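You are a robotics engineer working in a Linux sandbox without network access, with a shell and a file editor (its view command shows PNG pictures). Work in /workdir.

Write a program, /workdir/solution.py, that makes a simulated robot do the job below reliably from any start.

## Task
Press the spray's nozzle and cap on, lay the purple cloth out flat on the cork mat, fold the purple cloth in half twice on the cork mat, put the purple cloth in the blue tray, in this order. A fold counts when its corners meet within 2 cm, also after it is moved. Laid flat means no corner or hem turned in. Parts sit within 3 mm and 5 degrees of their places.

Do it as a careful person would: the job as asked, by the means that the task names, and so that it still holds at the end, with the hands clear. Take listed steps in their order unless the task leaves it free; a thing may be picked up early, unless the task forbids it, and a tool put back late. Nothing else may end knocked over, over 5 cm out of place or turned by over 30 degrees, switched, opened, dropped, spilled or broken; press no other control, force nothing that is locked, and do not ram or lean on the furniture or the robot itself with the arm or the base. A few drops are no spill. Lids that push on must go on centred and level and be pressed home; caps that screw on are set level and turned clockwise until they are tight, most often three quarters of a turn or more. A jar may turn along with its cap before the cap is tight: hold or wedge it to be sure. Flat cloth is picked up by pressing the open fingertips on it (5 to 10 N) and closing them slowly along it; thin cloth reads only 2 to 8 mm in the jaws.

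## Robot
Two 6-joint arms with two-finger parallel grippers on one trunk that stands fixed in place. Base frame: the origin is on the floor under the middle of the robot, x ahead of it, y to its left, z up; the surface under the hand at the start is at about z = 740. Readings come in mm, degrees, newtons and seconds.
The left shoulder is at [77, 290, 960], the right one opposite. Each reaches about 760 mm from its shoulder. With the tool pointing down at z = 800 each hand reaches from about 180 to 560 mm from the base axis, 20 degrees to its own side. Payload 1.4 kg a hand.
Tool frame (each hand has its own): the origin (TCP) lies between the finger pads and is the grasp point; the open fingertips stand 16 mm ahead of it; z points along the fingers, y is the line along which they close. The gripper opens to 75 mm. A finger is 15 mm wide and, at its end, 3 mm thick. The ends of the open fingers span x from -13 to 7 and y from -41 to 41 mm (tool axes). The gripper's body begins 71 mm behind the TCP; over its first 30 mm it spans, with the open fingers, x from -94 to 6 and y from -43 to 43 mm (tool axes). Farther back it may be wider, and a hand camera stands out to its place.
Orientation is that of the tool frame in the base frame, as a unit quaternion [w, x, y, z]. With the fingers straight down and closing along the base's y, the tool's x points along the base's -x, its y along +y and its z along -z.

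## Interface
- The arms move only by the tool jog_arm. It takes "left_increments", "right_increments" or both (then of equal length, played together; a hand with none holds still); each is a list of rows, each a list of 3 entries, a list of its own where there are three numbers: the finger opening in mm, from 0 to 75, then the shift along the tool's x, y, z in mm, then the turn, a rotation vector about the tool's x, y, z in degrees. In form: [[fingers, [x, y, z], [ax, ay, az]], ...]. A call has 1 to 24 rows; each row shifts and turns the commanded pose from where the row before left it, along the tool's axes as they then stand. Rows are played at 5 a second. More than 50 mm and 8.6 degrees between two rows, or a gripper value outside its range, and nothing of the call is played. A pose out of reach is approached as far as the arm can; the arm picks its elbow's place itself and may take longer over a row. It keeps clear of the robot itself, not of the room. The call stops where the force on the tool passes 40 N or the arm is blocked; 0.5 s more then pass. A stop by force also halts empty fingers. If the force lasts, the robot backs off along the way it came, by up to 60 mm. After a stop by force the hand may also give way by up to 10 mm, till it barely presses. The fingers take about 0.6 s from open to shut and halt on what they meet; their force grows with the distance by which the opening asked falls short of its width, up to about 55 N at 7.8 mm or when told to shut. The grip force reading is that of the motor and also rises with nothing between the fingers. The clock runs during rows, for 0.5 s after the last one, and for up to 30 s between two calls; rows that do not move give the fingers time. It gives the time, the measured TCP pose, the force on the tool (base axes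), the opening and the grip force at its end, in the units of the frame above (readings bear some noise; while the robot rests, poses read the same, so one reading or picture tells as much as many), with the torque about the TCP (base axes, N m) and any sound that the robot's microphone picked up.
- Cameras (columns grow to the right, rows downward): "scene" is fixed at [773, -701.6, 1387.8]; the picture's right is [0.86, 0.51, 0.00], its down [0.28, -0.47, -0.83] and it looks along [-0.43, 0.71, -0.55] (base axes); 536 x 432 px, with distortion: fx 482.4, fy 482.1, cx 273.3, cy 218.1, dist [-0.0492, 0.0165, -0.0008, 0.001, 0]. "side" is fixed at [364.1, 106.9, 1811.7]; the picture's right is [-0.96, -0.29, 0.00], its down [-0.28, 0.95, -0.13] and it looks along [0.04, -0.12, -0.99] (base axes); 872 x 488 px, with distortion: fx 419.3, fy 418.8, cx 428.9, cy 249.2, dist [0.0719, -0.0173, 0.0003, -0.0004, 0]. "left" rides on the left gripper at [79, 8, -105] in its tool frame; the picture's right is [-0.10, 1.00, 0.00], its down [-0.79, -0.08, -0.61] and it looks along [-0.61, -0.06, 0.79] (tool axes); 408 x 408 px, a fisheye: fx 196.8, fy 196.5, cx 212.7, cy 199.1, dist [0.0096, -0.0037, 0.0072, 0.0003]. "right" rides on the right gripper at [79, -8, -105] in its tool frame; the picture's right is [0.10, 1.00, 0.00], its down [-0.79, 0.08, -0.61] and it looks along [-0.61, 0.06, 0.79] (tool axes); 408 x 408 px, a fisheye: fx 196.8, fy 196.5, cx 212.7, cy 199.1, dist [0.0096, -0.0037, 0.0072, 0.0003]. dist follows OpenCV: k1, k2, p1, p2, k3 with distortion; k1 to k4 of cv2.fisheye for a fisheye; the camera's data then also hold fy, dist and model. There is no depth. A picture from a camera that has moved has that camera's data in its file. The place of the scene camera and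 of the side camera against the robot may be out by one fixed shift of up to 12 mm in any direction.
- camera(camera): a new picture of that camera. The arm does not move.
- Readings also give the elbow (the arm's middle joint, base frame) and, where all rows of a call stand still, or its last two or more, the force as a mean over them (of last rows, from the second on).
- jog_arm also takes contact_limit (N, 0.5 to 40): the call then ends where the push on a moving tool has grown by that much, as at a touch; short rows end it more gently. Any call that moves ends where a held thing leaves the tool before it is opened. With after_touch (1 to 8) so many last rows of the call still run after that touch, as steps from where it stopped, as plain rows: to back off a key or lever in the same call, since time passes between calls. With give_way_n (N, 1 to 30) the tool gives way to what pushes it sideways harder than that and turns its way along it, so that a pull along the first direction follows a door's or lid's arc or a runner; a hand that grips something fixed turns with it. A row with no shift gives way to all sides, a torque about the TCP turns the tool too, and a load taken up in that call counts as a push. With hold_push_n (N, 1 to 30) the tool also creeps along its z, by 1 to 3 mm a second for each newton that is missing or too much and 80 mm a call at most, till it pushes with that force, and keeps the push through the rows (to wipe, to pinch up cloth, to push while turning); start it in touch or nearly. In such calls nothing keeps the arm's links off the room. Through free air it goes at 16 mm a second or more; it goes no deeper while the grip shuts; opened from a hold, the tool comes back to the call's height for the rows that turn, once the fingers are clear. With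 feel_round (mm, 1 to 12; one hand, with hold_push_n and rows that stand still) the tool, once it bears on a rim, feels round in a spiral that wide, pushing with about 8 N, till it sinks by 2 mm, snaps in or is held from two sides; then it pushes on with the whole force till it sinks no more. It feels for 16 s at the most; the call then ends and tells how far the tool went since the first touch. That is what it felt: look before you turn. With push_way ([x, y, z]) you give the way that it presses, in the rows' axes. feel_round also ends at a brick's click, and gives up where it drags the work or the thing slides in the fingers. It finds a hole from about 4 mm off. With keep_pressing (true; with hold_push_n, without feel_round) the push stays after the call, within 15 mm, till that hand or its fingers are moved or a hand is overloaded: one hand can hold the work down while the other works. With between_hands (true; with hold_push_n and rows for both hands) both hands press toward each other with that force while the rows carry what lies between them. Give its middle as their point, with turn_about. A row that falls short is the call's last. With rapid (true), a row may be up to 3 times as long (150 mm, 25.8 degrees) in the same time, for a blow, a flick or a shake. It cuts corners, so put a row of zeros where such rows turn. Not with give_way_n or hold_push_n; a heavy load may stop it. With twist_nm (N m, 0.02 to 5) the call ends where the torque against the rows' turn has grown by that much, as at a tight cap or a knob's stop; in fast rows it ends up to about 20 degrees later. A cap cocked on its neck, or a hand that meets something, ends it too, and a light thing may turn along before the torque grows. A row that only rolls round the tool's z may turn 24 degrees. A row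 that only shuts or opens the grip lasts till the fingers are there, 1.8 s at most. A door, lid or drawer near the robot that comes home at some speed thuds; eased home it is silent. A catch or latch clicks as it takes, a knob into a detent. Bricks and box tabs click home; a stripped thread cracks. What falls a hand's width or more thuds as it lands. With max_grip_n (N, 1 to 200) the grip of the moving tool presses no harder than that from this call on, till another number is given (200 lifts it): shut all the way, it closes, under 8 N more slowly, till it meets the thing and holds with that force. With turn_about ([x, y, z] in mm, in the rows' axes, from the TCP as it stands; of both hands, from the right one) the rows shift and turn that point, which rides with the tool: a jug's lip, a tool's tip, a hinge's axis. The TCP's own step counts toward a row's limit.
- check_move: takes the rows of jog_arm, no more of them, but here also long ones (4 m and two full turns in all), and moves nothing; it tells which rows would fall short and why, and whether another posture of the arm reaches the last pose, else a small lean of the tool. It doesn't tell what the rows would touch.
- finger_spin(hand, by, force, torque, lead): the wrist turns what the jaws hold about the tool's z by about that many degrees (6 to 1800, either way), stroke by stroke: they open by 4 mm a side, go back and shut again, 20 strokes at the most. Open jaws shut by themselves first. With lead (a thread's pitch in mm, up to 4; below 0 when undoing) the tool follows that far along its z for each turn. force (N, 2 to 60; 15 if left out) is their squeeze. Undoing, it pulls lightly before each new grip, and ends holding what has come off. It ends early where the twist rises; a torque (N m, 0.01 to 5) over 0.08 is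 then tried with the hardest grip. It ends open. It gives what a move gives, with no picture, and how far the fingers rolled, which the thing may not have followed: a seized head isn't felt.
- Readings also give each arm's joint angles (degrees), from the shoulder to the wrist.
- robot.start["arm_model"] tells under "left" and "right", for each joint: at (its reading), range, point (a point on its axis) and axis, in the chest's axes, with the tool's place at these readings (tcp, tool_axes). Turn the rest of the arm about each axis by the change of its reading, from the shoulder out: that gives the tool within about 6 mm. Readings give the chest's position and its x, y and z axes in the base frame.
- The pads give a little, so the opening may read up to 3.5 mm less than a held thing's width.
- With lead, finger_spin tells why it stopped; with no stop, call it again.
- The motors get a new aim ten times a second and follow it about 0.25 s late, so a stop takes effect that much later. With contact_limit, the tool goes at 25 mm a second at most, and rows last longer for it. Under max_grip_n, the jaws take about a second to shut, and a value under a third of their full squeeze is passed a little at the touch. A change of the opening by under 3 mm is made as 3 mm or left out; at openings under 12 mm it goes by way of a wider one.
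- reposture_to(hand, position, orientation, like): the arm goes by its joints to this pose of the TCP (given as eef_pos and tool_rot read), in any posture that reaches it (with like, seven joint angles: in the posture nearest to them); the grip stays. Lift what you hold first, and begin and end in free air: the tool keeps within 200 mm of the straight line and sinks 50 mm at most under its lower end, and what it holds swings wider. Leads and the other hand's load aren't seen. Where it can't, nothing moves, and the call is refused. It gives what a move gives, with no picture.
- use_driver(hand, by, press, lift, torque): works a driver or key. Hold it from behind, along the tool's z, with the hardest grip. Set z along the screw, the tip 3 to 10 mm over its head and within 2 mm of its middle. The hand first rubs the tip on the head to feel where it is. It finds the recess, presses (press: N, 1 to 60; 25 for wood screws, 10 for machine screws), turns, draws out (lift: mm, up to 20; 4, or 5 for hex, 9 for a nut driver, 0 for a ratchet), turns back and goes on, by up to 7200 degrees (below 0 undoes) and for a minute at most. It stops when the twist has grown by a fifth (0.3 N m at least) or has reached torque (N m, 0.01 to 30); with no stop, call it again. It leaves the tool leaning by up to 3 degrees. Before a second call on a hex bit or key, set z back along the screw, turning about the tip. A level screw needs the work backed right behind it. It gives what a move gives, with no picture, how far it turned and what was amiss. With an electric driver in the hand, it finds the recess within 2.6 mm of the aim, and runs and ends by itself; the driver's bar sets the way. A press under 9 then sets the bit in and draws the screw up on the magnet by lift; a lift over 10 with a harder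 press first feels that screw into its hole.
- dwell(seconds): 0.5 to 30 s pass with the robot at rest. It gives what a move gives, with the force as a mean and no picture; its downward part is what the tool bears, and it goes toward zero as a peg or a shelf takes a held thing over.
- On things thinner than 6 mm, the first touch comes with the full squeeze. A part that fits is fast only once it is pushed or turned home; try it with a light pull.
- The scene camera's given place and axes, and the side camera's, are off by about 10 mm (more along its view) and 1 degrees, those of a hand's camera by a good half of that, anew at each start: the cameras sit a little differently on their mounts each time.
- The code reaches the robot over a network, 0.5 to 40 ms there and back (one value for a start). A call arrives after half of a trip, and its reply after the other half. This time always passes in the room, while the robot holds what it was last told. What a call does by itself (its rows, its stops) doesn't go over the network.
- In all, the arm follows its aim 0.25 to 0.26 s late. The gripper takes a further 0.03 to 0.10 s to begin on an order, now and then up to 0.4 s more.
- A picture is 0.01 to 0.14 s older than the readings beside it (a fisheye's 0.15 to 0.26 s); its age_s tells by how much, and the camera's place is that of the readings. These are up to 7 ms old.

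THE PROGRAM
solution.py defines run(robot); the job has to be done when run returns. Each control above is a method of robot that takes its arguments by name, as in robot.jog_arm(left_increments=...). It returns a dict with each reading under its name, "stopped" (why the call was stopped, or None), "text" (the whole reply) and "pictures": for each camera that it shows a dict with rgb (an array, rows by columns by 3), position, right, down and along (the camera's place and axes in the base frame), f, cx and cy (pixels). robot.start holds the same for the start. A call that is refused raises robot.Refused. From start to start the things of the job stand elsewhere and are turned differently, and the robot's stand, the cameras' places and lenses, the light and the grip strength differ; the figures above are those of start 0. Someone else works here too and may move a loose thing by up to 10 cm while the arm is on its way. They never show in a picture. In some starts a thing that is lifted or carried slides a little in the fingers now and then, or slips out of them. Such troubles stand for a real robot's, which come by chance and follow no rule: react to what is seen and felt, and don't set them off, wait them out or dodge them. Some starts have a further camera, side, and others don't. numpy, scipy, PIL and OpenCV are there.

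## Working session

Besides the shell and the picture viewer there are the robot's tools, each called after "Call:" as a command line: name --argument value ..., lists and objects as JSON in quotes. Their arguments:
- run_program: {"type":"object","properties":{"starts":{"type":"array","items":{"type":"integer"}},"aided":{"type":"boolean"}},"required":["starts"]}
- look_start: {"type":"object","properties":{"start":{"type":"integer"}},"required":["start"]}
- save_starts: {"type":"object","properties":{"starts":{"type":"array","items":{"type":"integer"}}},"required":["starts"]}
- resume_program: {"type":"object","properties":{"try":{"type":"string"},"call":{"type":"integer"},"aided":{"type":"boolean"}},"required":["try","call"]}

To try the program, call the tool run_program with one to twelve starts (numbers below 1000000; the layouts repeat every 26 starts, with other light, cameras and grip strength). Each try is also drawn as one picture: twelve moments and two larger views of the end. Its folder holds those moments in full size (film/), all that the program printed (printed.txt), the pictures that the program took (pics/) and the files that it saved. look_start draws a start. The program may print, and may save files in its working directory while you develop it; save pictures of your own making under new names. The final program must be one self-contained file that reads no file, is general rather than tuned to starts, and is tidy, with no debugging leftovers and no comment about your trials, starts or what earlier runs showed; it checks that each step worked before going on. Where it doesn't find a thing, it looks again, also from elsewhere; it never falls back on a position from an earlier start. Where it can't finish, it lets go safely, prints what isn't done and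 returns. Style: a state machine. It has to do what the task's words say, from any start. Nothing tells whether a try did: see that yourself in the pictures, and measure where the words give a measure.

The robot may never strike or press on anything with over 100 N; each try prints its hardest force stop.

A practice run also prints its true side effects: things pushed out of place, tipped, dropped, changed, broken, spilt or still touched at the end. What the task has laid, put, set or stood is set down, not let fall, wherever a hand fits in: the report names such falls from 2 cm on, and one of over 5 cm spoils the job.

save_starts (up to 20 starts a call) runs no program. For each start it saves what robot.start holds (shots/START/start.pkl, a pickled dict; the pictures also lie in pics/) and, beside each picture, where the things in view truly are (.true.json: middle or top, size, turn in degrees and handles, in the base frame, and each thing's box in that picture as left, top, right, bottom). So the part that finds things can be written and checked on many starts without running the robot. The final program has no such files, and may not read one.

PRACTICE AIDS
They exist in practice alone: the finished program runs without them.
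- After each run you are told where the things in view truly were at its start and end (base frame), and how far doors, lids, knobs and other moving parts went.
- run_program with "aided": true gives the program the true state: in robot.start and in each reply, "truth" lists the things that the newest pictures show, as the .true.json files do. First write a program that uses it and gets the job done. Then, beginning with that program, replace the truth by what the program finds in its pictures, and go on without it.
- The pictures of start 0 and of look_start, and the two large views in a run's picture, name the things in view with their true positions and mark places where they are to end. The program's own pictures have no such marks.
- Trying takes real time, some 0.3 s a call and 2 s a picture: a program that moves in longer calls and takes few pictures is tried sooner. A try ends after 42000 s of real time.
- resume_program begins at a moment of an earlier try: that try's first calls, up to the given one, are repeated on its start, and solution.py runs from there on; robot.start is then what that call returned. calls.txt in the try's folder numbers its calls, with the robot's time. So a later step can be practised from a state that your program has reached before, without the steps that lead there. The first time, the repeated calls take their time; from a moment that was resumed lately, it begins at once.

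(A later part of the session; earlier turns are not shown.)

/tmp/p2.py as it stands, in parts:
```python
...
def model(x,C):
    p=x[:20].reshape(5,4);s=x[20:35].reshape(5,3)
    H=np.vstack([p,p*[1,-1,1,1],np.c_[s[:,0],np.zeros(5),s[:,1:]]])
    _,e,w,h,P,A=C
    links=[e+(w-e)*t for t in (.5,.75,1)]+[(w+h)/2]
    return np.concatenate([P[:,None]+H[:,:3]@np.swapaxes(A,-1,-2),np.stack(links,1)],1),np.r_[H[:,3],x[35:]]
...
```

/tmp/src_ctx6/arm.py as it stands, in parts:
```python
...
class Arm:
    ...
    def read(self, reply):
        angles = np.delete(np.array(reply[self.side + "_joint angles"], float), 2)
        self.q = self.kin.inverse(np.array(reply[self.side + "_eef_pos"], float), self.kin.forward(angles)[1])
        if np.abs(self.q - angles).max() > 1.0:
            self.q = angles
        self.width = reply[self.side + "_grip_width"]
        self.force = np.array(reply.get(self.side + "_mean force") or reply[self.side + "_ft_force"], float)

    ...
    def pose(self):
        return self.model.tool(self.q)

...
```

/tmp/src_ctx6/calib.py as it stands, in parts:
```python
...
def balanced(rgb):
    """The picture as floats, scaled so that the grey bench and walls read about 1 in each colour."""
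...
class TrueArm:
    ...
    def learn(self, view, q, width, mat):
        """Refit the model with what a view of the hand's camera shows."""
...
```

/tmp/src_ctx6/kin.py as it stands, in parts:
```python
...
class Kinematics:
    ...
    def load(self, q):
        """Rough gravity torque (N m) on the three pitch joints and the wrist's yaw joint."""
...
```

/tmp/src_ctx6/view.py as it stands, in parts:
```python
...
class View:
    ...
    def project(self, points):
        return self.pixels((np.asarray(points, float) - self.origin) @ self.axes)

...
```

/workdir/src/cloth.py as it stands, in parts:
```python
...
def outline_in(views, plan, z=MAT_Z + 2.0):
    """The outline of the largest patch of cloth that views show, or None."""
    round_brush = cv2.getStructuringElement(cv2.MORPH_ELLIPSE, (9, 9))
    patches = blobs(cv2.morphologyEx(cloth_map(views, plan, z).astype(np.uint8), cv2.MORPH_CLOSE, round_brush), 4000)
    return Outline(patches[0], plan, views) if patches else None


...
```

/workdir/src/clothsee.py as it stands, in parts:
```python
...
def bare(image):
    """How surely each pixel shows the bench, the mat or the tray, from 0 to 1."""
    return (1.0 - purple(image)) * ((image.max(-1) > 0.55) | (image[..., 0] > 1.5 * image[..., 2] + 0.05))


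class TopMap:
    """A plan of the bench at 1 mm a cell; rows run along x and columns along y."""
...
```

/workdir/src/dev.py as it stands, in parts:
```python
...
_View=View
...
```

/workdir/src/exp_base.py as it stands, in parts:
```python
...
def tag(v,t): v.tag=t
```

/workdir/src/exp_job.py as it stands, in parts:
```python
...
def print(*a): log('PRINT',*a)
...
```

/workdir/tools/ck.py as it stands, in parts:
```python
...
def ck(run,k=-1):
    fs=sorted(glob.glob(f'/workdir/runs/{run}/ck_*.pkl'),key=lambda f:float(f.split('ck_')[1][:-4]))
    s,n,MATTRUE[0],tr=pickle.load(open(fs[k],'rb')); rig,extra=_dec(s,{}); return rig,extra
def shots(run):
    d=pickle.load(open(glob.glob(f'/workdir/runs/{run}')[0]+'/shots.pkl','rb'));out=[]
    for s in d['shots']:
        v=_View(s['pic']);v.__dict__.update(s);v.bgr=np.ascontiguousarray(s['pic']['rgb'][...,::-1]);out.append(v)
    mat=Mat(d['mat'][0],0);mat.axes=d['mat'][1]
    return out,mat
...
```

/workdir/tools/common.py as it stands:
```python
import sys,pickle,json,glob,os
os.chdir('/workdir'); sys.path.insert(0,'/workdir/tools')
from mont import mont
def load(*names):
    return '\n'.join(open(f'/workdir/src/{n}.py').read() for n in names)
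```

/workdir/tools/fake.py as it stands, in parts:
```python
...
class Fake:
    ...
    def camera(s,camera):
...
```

```bash
cd /workdir; cat > /tmp/h.py <<'E'
exec(open('/workdir/tools/ck.py').read())
import json
rig,extra=ck('052_start3')
j=json.load(open('/workdir/runs/052_start3/pics/301_left.json')); j['rgb']=cv2.imread('/workdir/runs/052_start3/pics/301_left.png')[...,::-1]
v=_View(j); st,calls=pickle.load(open('/workdir/runs/052_start3/calls.pkl','rb')); r=calls[-1][3]; rig.left.read(r); arm=rig.left
builtins.print(arm.q,arm.pose[0],r['left_eef_pos'],r['right_eef_pos'],[ (c[0],c[3]['stopped']) for c in calls[-4:]])
im=cv2.resize(np.ascontiguousarray(j['rgb'][...,::-1]),None,fx=1.5,fy=1.5)
S,mat=shots('052_start3'); sv=[s for s in S if s.tag.startswith('survey')][-2:]
for s in sv: s.image=balanced(s.pic['rgb'])
plan=TopMap(mat.centre-[260,400,0],mat.centre+[340,520,0]); o=outline_in(sv,plan)
def dr(col):
    for p in v.project(o.points[::5]): cv2.circle(im,tuple(np.int32(p*1.5)),1,col,-1)
v.origin,v.axes=arm.model.camera(arm.q); dr((0,255,255))
arm.model.learn(v,arm.q,75.,rig.mat); v.origin,v.axes=arm.model.camera(arm.q); dr((0,0,255))
b=cv2.cvtColor(cv2.resize(np.uint8(bare(v.image)*255),None,fx=1.5,fy=1.5),cv2.COLOR_GRAY2BGR)
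cv2.imwrite('/workdir/view/b.png',np.hstack([im[80:330,200:],b[80:330,200:]]))
E
tools/py /tmp/h.py
```

```text
[ 23.9  32.2  99.   55.7  58.6 -97.5] [379.4 108.6 830.4] [369.9, 108.4, 829.0] [300.1, 5.1, 840.1] [(259, None), (260, None), (261, None), (262, None)]
```

View /workdir/view/b.png

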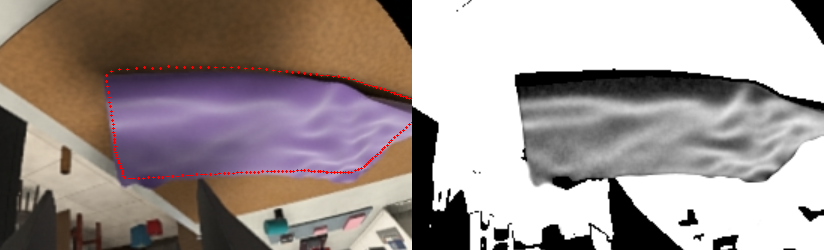

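```bash
cd /workdir; cat > /tmp/c.py <<'E'
exec(open('/workdir/tools/ck.py').read())
import json
P=builtins.print
def stats(rgb):
    im=balanced(rgb); r,g,b=np.moveaxis(im,-1,0); s=r+g+b+.08
    old=(np.minimum(r,b)-g)/s; new=((r+b)/2-g)/s
    cloth=ndimage.binary_erosion((new>.04)&(b>r)&(s>.5),iterations=3); cork=ndimage.binary_erosion((r>1.5*b+.05)&(g>b)&(s>.6),iterations=3); tray=ndimage.binary_erosion((g-r>.05*s)&(b-g>.06*s)&(s>.5),iterations=2)
    if cloth.sum()<500: return None
    f=lambda a,m,q: np.percentile(a[m],q) if m.sum()>100 else np.nan
    return f(old,cloth,5),f(old,cloth,50),f(new,cloth,5),f(new,cloth,50),f(new,cork,50),f(new,cork,99),f(new,tray,99)
np.set_printoptions(precision=3)
P(np.array(stats(cv2.imread('/workdir/runs/052_start3/pics/301_left.png')[...,::-1])))
for d in sorted(glob.glob('/workdir/runs/048_start*')+glob.glob('/workdir/runs/037_start*')):
    fs=sorted(glob.glob(d+'/pics/*_left.png')+glob.glob(d+'/pics/*_right.png'))[::3]
    a=np.array([x for x in (stats(cv2.imread(f)[...,::-1]) for f in fs) if x is not None])
    if len(a): P(d[-11:],len(a),'min',np.nanmin(a[:,:4],0),'med',np.nanmedian(a[:,[1,3,4]],0),'max',np.nanmax(a[:,4:],0))
E
tools/py /tmp/c.py 2>&1 | grep -v Warn | head -24
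```

```text
[ 0.021  0.033  0.048  0.067 -0.018 -0.013    nan]
/037_start0 18 min [0.031 0.047 0.06  0.084] med [0.066 0.118 0.005] max [0.007 0.018 0.058]
037_start10 19 min [0.032 0.056 0.061 0.108] med [0.065 0.117 0.002] max [0.004 0.219 0.056]
037_start13 17 min [0.034 0.052 0.068 0.1  ] med [0.065 0.123 0.006] max [0.007 0.208 0.053]
037_start18 22 min [0.022 0.035 0.048 0.07 ] med [0.062 0.113 0.   ] max [0.004 0.206 0.053]
/037_start2 19 min [0.031 0.051 0.067 0.1  ] med [0.065 0.119 0.005] max [0.006 0.214 0.06 ]
/037_start3 22 min [0.029 0.048 0.066 0.098] med [0.069 0.12  0.002] max [0.004 0.219 0.06 ]
/037_start6 24 min [0.024 0.037 0.047 0.071] med [0.062 0.113 0.002] max [0.006 0.217 0.055]
/037_start9 21 min [0.021 0.037 0.047 0.073] med [0.064 0.118 0.005] max [0.006 0.204 0.054]
/048_start0 29 min [0.027 0.043 0.052 0.079] med [0.065 0.117 0.006] max [0.007 0.199 0.058]
/048_start1 30 min [0.024 0.038 0.048 0.07 ] med [0.067 0.119 0.004] max [0.006 0.209 0.051]
048_start10 35 min [0.022 0.037 0.047 0.074] med [0.065 0.116 0.002] max [0.004 0.218 0.056]
048_start13 31 min [0.027 0.043 0.052 0.08 ] med [0.066 0.12  0.007] max [0.008 0.21  0.052]
048_start18 34 min [0.023 0.034 0.046 0.068] med [0.062 0.114 0.001] max [0.004 0.206 0.052]
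/048_start2 30 min [0.027 0.051 0.062 0.104] med [0.066 0.12  0.005] max [0.007 0.215 0.094]
/048_start3 32 min [0.025 0.04  0.049 0.073] med [0.069 0.12  0.002] max [0.004 0.219 0.059]
/048_start5 31 min [0.024 0.038 0.051 0.075] med [0.063 0.118 0.005] max [0.007 0.014 0.056]
/048_start6 34 min [0.023 0.035 0.047 0.07 ] med [0.062 0.114 0.002] max [0.006 0.211 0.054]
/048_start9 30 min [0.024 0.05  0.052 0.086] med [0.064 0.119 0.005] max [0.006 0.2   0.053]
```

```bash
cd /workdir; wc -l src/*.py; cat tools/dev.sh
```

```text
   188 src/arm.py
    42 src/arm0.py
   223 src/calib.py
   280 src/cloth.py
   136 src/clothsee.py
    97 src/dev.py
    14 src/dev0.py
    87 src/exp_base.py
    27 src/exp_damage.py
    42 src/exp_fold.py
   104 src/exp_fold2.py
    41 src/exp_job.py
    47 src/exp_mount.py
    27 src/exp_prim.py
    26 src/exp_rel.py
     7 src/exp_spray.py
   176 src/fold.py
   176 src/fold_old.py
   301 src/job.py
   302 src/job_old.py
   138 src/kin.py
    26 src/main.py
   182 src/parts.py
   156 src/plan.py
   142 src/slay.py
   247 src/spray.py
    70 src/view.py
  3304 total
#!/bin/bash
# usage: dev.sh "python settings"   (dev build of the state machine)
cd /workdir; (cat src/kin.py src/view.py src/calib.py src/arm.py src/plan.py src/parts.py src/spray.py src/clothsee.py src/cloth.py src/fold.py src/job.py src/main.py src/dev.py src/exp_base.py src/exp_job.py $EXTRA; echo "STOP=();CHECK=()"; echo "$1") > solution.py; python3 -m py_compile solution.py
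```

```bash
cd /workdir; cat src/clothsee.py
```

```text
# ---------------------------------------------------------------- seeing the cloth

SIDE = 297.0


def purple(image):
    """How purple each pixel is, from 0 to 1."""
    red, green, blue = np.moveaxis(image, -1, 0)
    return np.clip((np.minimum(red, blue) - green) / (red + green + blue + 0.08) / 0.07, 0.0, 1.0)


def bare(image):
    """How surely each pixel shows the bench, the mat or the tray, from 0 to 1."""
    return (1.0 - purple(image)) * ((image.max(-1) > 0.55) | (image[..., 0] > 1.5 * image[..., 2] + 0.05))


class TopMap:
    """A plan of the bench at 1 mm a cell; rows run along x and columns along y."""

    def __init__(self, low, high):
        self.low = np.asarray(low, float)[:2]
        x, y = np.meshgrid(np.arange(low[0], high[0]), np.arange(low[1], high[1]), indexing="ij")
        self.xy = np.stack([x, y], -1)

    def of(self, view, image, z):
        return view.sample(image, np.dstack([self.xy, np.full(self.xy.shape[:2], z)]))


def cloth_map(views, plan, z=MAT_Z + 2.0):
    """Cells that some view shows purple and none shows as bare bench, mat or tray."""
    cloth, ground = (np.max([plan.of(view, kind(view.image), z) for view in views], axis=0) for kind in (purple, bare))
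    return (cloth > 0.5) & (ground < 0.5)


class Outline:
    """The cloth's outline on the bench, as points 1 mm apart, with its convex corners."""

    def __init__(self, mask, plan, views):
        self.mask, self.plan, self.views = mask, plan, views
        contour = max(cv2.findContours(mask.astype(np.uint8), cv2.RETR_EXTERNAL, cv2.CHAIN_APPROX_NONE)[0], key=len)
        points = ndimage.gaussian_filter1d(contour[:, 0, ::-1] + plan.low, 1.5, axis=0, mode="wrap")
        points = np.vstack([points, points[:1]])
        length = np.concatenate([[0.0], np.cumsum(norm(np.diff(points, axis=0)))])
        steps = np.arange(0.0, length[-1], 1.0)
        self.points = np.column_stack([np.interp(steps, length, column) for column in points.T] + [0 * steps + MAT_Z])
        self.area = cv2.contourArea(contour) / SIDE ** 2
        self.centre = at_height(plan.xy[mask].mean(0), MAT_Z)
        if self.turning(20).sum() < 0:
            self.points = self.points[::-1]
        turning = self.turning(22)
        peaks = (turning == ndimage.maximum_filter1d(turning, 41, mode="wrap")) & (turning > 28.0)
        self.corners = [Corner(self, index) for index in np.flatnonzero(peaks)]

    def turning(self, reach):
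        ahead = np.roll(self.points, -reach, 0) - self.points
        return wrap(heading(ahead) - heading(np.roll(ahead, reach, 0)))

    def stretch(self, first, last):
        return self.points[np.arange(first, last) % len(self.points)]


class Corner:
    """A convex corner of the outline: its point, its inner angle and the direction into the cloth."""

    def __init__(self, outline, index):
        self.index = index
        self.point = outline.points[index]
        back, ahead = outline.stretch(index - 40, index - 8)[::-1], outline.stretch(index + 8, index + 40)
        self.sides = [unit(side[16:].mean(0) - side[:16].mean(0)) for side in (back, ahead)]
        self.angle = np.degrees(np.arccos(np.clip(self.sides[0] @ self.sides[1], -1.0, 1.0)))
        self.inward = unit(unit(back.mean(0) - self.point) + unit(ahead.mean(0) - self.point))


class Quad:
    """Four straight lines fitted to an outline. The corners run anticlockwise."""

    def __init__(self, outline):
        points = outline.points
        box = np.pad(cv2.boxPoints(cv2.minAreaRect(points[:, :2].astype(np.float32))), [(0, 0), (0, 1)], constant_values=MAT_Z)
        corners = box[np.argsort(heading(box - box.mean(0)))].astype(float)
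        for _ in range(4):
            ways = np.roll(corners, -1, 0) - corners
            share = ((points[:, None] - corners) * ways).sum(-1) / norm(ways) ** 2
            off = np.cross(points[:, None] - corners, unit(ways))[..., 2]
            lines = []
            for k in range(4):
                near = (np.abs(off).argmin(1) == k) & (np.abs(share[:, k] - 0.5) < 0.42)
                slope, shift = np.polyfit(share[near, k], off[near, k], 1) if near.sum() > 20 else (0.0, 0.0)
                out = np.cross(unit(ways[k]), UP)
                lines.append((corners[k] + shift * out, ways[k] + slope * out))
            corners = np.array([p + u * np.cross(q - p, v)[2] / np.cross(u, v)[2] for (p, u), (q, v) in zip(lines[-1:] + lines, lines)])
        self.corners, self.centre = corners, corners.mean(0)
        self.ways = np.roll(corners, -1, 0) - corners
        self.sides = norm(self.ways)
        self.gaps = norm(points[:, None] - corners).min(0)
        self.wobble = np.abs(off).min(1).max()


def reach_of(view, point, way, aside):
    """How far the cloth reaches from a point near its middle along a way, on lines moved aside by up to a vector."""
    steps = np.arange(85.0, 200.0, 0.5)
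    points = point + steps[:, None] * way + np.linspace(0.0, 1.0, 7)[:, None, None] * aside
    red, _, blue = np.moveaxis(view.image, -1, 0)
    cork = view.sample((red - blue) / (red + blue + 0.05), points) > 0.12
    bench = view.sample(bare(view.image), points) > 0.85
    return float(np.median(steps[(cork | bench).argmax(1)]))


class Tray:
    """The blue tray: a square with a low rim."""

    HALF, FLOOR, RIM = 108.0, 744.0, 770.0

    def __init__(self, centre, yaw):
        self.centre, self.axes = at_height(centre, self.FLOOR), rot(2, yaw)

    @classmethod
    def find(cls, views, mat):
        """The tray, if the views together show all of it."""
        plan = TopMap(mat.centre - [250.0, 100.0, 0.0], mat.centre + [480.0, 620.0, 0.0])
        mask = np.zeros(plan.xy.shape[:2], bool)
        for view in views:
            red, green, blue = np.moveaxis(view.image / (view.image.sum(-1, keepdims=True) + 0.1), -1, 0)
            shown = ((green - red > 0.05) & (blue - green > 0.06)).astype(np.float32)
            mask |= (plan.of(view, shown, cls.FLOOR) > 0.5) & (plan.of(view, shown, cls.RIM) > 0.5)
        patches = blobs(mask, 5000)
        if not patches:
            return None
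        centre, sides, yaw = cv2.minAreaRect(plan.xy[patches[0]].astype(np.float32))
        log('   tray', np.array(centre) - mat.centre[:2], np.array(sides), yaw)
        return cls(centre, (yaw + 45.0) % 90.0 - 45.0) if np.abs(np.array(sides) - 2.0 * cls.HALF).max() < 22.0 else None

    def local(self, points):
        return ((points - self.centre) @ self.axes)[..., :2]
```

```bash
cd /workdir; cat src/slay.py
```

```text
def corner_in(view, near, way, side):
    """The corner near a point from which the cloth's edges run along a way and to a side, and how far the cloth stays from it."""
    steps = np.arange(-70.0, 90.0)
    grid = at_height(near, MAT_Z + 2.0) + steps[:, None, None] * way + steps[None, :, None] * side
    patches = blobs(ndimage.binary_opening(view.sample(purple(view.image), grid) > 0.5, iterations=2), 600)
    if not patches:
        raise Failed("the cloth's corner is not to be seen")
    cells = np.argwhere(patches[0])
    tip, edges = cells[cells.sum(1).argmin()], []
    for axis in (0, 1):
        lines = np.arange(tip[1 - axis] + 10, min(tip[1 - axis] + 45, len(steps)))
        edges.append(np.median(patches[0].argmax(axis)[lines]) if len(lines) else tip[axis])
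    gap = norm(cells - edges).min()
    a, b = (tip + edges) / 2.0 + steps[0] - 0.5
    LAST['corner'] = patches[0], tip, edges
    return at_height(near, MAT_Z) + a * way + b * side, gap


def edge_ways(rig, ends):
    """The way into the cloth from an edge between the hands' ends of it, and the ways along that edge from each end."""
    line = unit(ends[rig.left] - ends[rig.right])
    return np.cross(line, UP), {arm: -arm.kin.sign * line for arm in ends}


def rakes_at(rig, ends):
    """For each hand's end of an edge, the spot where a finger pins the cloth, and the other finger's stroke toward it."""
    way, sides = edge_ways(rig, ends)
    grips = {arm: GRIPS[PAR['grips'][arm is rig.right]] for arm in ends}
    return ({arm: ends[arm] + way * g[0] + sides[arm] * g[1] for arm, g in grips.items()},
            {arm: way * g[2] + sides[arm] * g[3] for arm, g in grips.items()})


def rake_postures(spots, rakes, like=None):
    """Postures with level jaws that close along the rakes."""
    tilts = np.arange(-35.0, 56.0, 2.5)
    options = {arm: np.vstack([tool_axes(np.full_like(tilts, heading(rake) + turn), tilts) for turn in (-90.0, 90.0)]) for arm, rake in rakes.items()}
    costs = {arm: angle_between(options[arm], like[arm]) if like else np.tile((tilts - 15.0) ** 2 / 40.0, 2)
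             + 0.2 * np.abs(wrap(heading(-options[arm][..., 0]) - outward(arm, spots[arm]))) for arm in rakes}
    postures, cost = best_postures(spots, options, costs, (0.0, 60.0))
    log('   postures', [yt(p) for p in postures.values()], round(cost))
    if cost > 1000.0:
        raise Failed("the cloth's corners are out of reach")
    return postures


def take_edge(rig, seen, ends):
    """Take an edge at both ends. At each, one finger pins all layers while the other rakes their edges toward it."""
    (way, sides), (pins, rakes) = edge_ways(rig, ends), rakes_at(rig, ends)
    tips = {arm: pins[arm] - rakes[arm] / 2.0 for arm in ends}
    postures = rake_postures(tips, rakes)
    views = hover(rig, seen, tips, postures)
    found = {arm: corner_in(views[arm], ends[arm], way, sides[arm]) for arm in ends}
    for arm in ends: tag(views[arm], 'take'); log('   take', arm.side, ints(found[arm][0] - ends[arm]), 'gap', round(found[arm][1]), nearest(found[arm][0], way))
    tips = {arm: tip + found[arm][0] - ends[arm] for arm, tip in tips.items()}
    opening = max(norm(rake) for rake in rakes.values())
    lower(rig, tips, postures, opening, 14.0, 2)
    stroke(rig, {arm: rake * PAR['pin'] for arm, rake in rakes.items()}, (opening, SHUT), PAR['push'])
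    held('taken', way)
    check_grip(rig, rig.arms, opening)


def fold_over(rig, hem, way):
    """Hang the cloth from the held edge, lay its free edge down at a place, and put the held corners on the free ones."""
    def stage(onward, height):
        return vec(*(hem + way * onward + UP * height), heading(way), width)

    span = Span(rig)
    first = span.first
    width = first[4]
    span.go([first + vec(*(along(first[3]) * 40.0), 0.0, 0.0) + vec(0.0, 0.0, 110.0, 0.0, 0.0), stage(-PAR['drag'], 305.0)], 30.0)
    if PAR['taut1' if width > 200.0 else 'taut2']:
        width = span.stretch(width + 25.0)
    held('hang', way)
    span.go([stage(45.0 - PAR['drag'], 235.0), stage(94.0, 235.0), stage(PAR['turn'], 130.0)])
    held('turn', way)
    span.go([stage(110.0, 112.0), stage(75.0, 90.0)])
    sides = {arm: -arm.kin.sign * np.cross(UP, way) for arm in rig.arms}
    views = {arm: arm.glimpse() for arm in rig.arms}
    found = {arm: corner_in(views[arm], hem - sides[arm] * (SIDE / 2.0 if width > 200.0 else SIDE / 4.0), way, sides[arm]) for arm in rig.arms}
    for arm in found: tag(views[arm], 'place'); log('   place', arm.side, ints(rot(2, -heading(way)) @ (found[arm][0] - hem)), 'gap', round(found[arm][1]), nearest(found[arm][0], way))
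    ends = {arm: found[arm][0] for arm in found}
    way, (pins, rakes) = edge_ways(rig, ends)[0], rakes_at(rig, ends)
    slack = np.clip(norm(pins[rig.left] - pins[rig.right]), width - 12.0, width + 2.0)
    line, middle = unit(pins[rig.left] - pins[rig.right]), (pins[rig.left] + pins[rig.right]) / 2.0 - way * PAR['over']
    pins = {arm: middle + arm.kin.sign * line * slack / 2.0 for arm in pins}
    height = PAR['h'] + 2.0 * (width < 200.0)
    postures = rake_postures(pins, rakes, {arm: rot(2, heading(way)) @ span.axes[arm] for arm in pins})
    carry(rig, {arm: [pin + way * 12.0 + UP * 48.0, pin + UP * height] for arm, pin in pins.items()}, {arm: [postures[arm]] * 2 for arm in pins}, 14.0)
    settle(rig, {arm: tip_pose(pin + UP * height, postures[arm]) for arm, pin in pins.items()})
    held('down', way)
    opening = max(norm(rake) for rake in rakes.values())
    if PAR['unpush']:
        stroke(rig, {arm: -rake * PAR['unpin'] for arm, rake in rakes.items()}, (SHUT, opening), PAR['unpush'])
    else:
        rig.play({arm: [(arm.aimed[0] - rakes[arm] * k / 12.0, arm.aimed[1]) for k in range(1, 7)] for arm in pins}, dict.fromkeys(pins, np.linspace(SHUT, opening + 6.0, 7)[1:]))
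    rise(rig, rig.arms)


GRIPS = dict(x=(24., 14., 30., 0.), y=(14., 24., 0., 30.), r=(21., 21., 24., 24.), X=(28., 15., 36., 0.))


def near_edge(rig, quad, way):
    """The ends, for the left and the right hand, of a quadrangle's edge that faces most against a way."""
    side = (np.cross(quad.ways, UP) / quad.sides[:, None] @ way).argmin()
    return {rig.left: quad.corners[side], rig.right: quad.corners[(side + 1) % 4]}


def fold_first(self):
    rig, way = self.rig, along(PAR['lane1'])
    before()
    draw('fold1')
    PAR['grips'] = PAR['g1']
    take_edge(rig, self.seen, near_edge(rig, Quad(self.seen), along(0.0)))
    middle = rig.mat.centre + np.clip(vec(460.0, -70.0, MAT_Z) - rig.mat.centre, [-18.0, 10.0, 0.0], [18.0, 10.0, 0.0])
    fold_over(rig, middle - way * 74.0, way)
    return self.check_first


def fold_second(self):
    rig, way = self.rig, along(PAR['lane2'])
    draw('fold2')
    PAR['grips'] = PAR['g2']
    take_edge(rig, self.seen, near_edge(rig, Quad(self.seen), along(PAR['lane1'] - 90.0)))
    middle = vec(max(rig.mat.centre[0] - 70.0, PAR['mid2']), rig.mat.centre[1] + PAR['y2'], MAT_Z)
    fold_over(rig, middle - way * 74.0, way)
    return self.check_second


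Job.fold_first, Job.fold_second = fold_first, fold_second
PAR.update(pin=.5, unpin=.5, push=8., unpush=0., h=13., taut1=0, drag=70., turn=180., over=0., taut2=0, lane1=62., lane2=20., g1='xr', g2='XX', mid2=440., y2=50.)
def nearest(p,way):
    if MATTRUE[0] is None: return ''
    d=(tc()-p)@rot(2,heading(way)); return [(int(i),ints(d[i])) for i in np.argsort(norm(d))[:2] if norm(d[i])<45]
def held(tag,way):
    if MATTRUE[0] is None: return
    rig=W[0].rig; rig.look('scene').tag=tag
    if globals().get('HANDS') and tag in HANDS:
        for a in rig.arms: a.glimpse().tag=tag
    log('   ',tag,[(a.side[0],yt(a.axes),a.width,nearest(tip_of(a.pose),way)) for a in rig.arms],'all',ints((tc()-at_height(tip_of(rig.left.pose)+tip_of(rig.right.pose),1486)/2)@rot(2,heading(way))))
def draw(*a): pass
```

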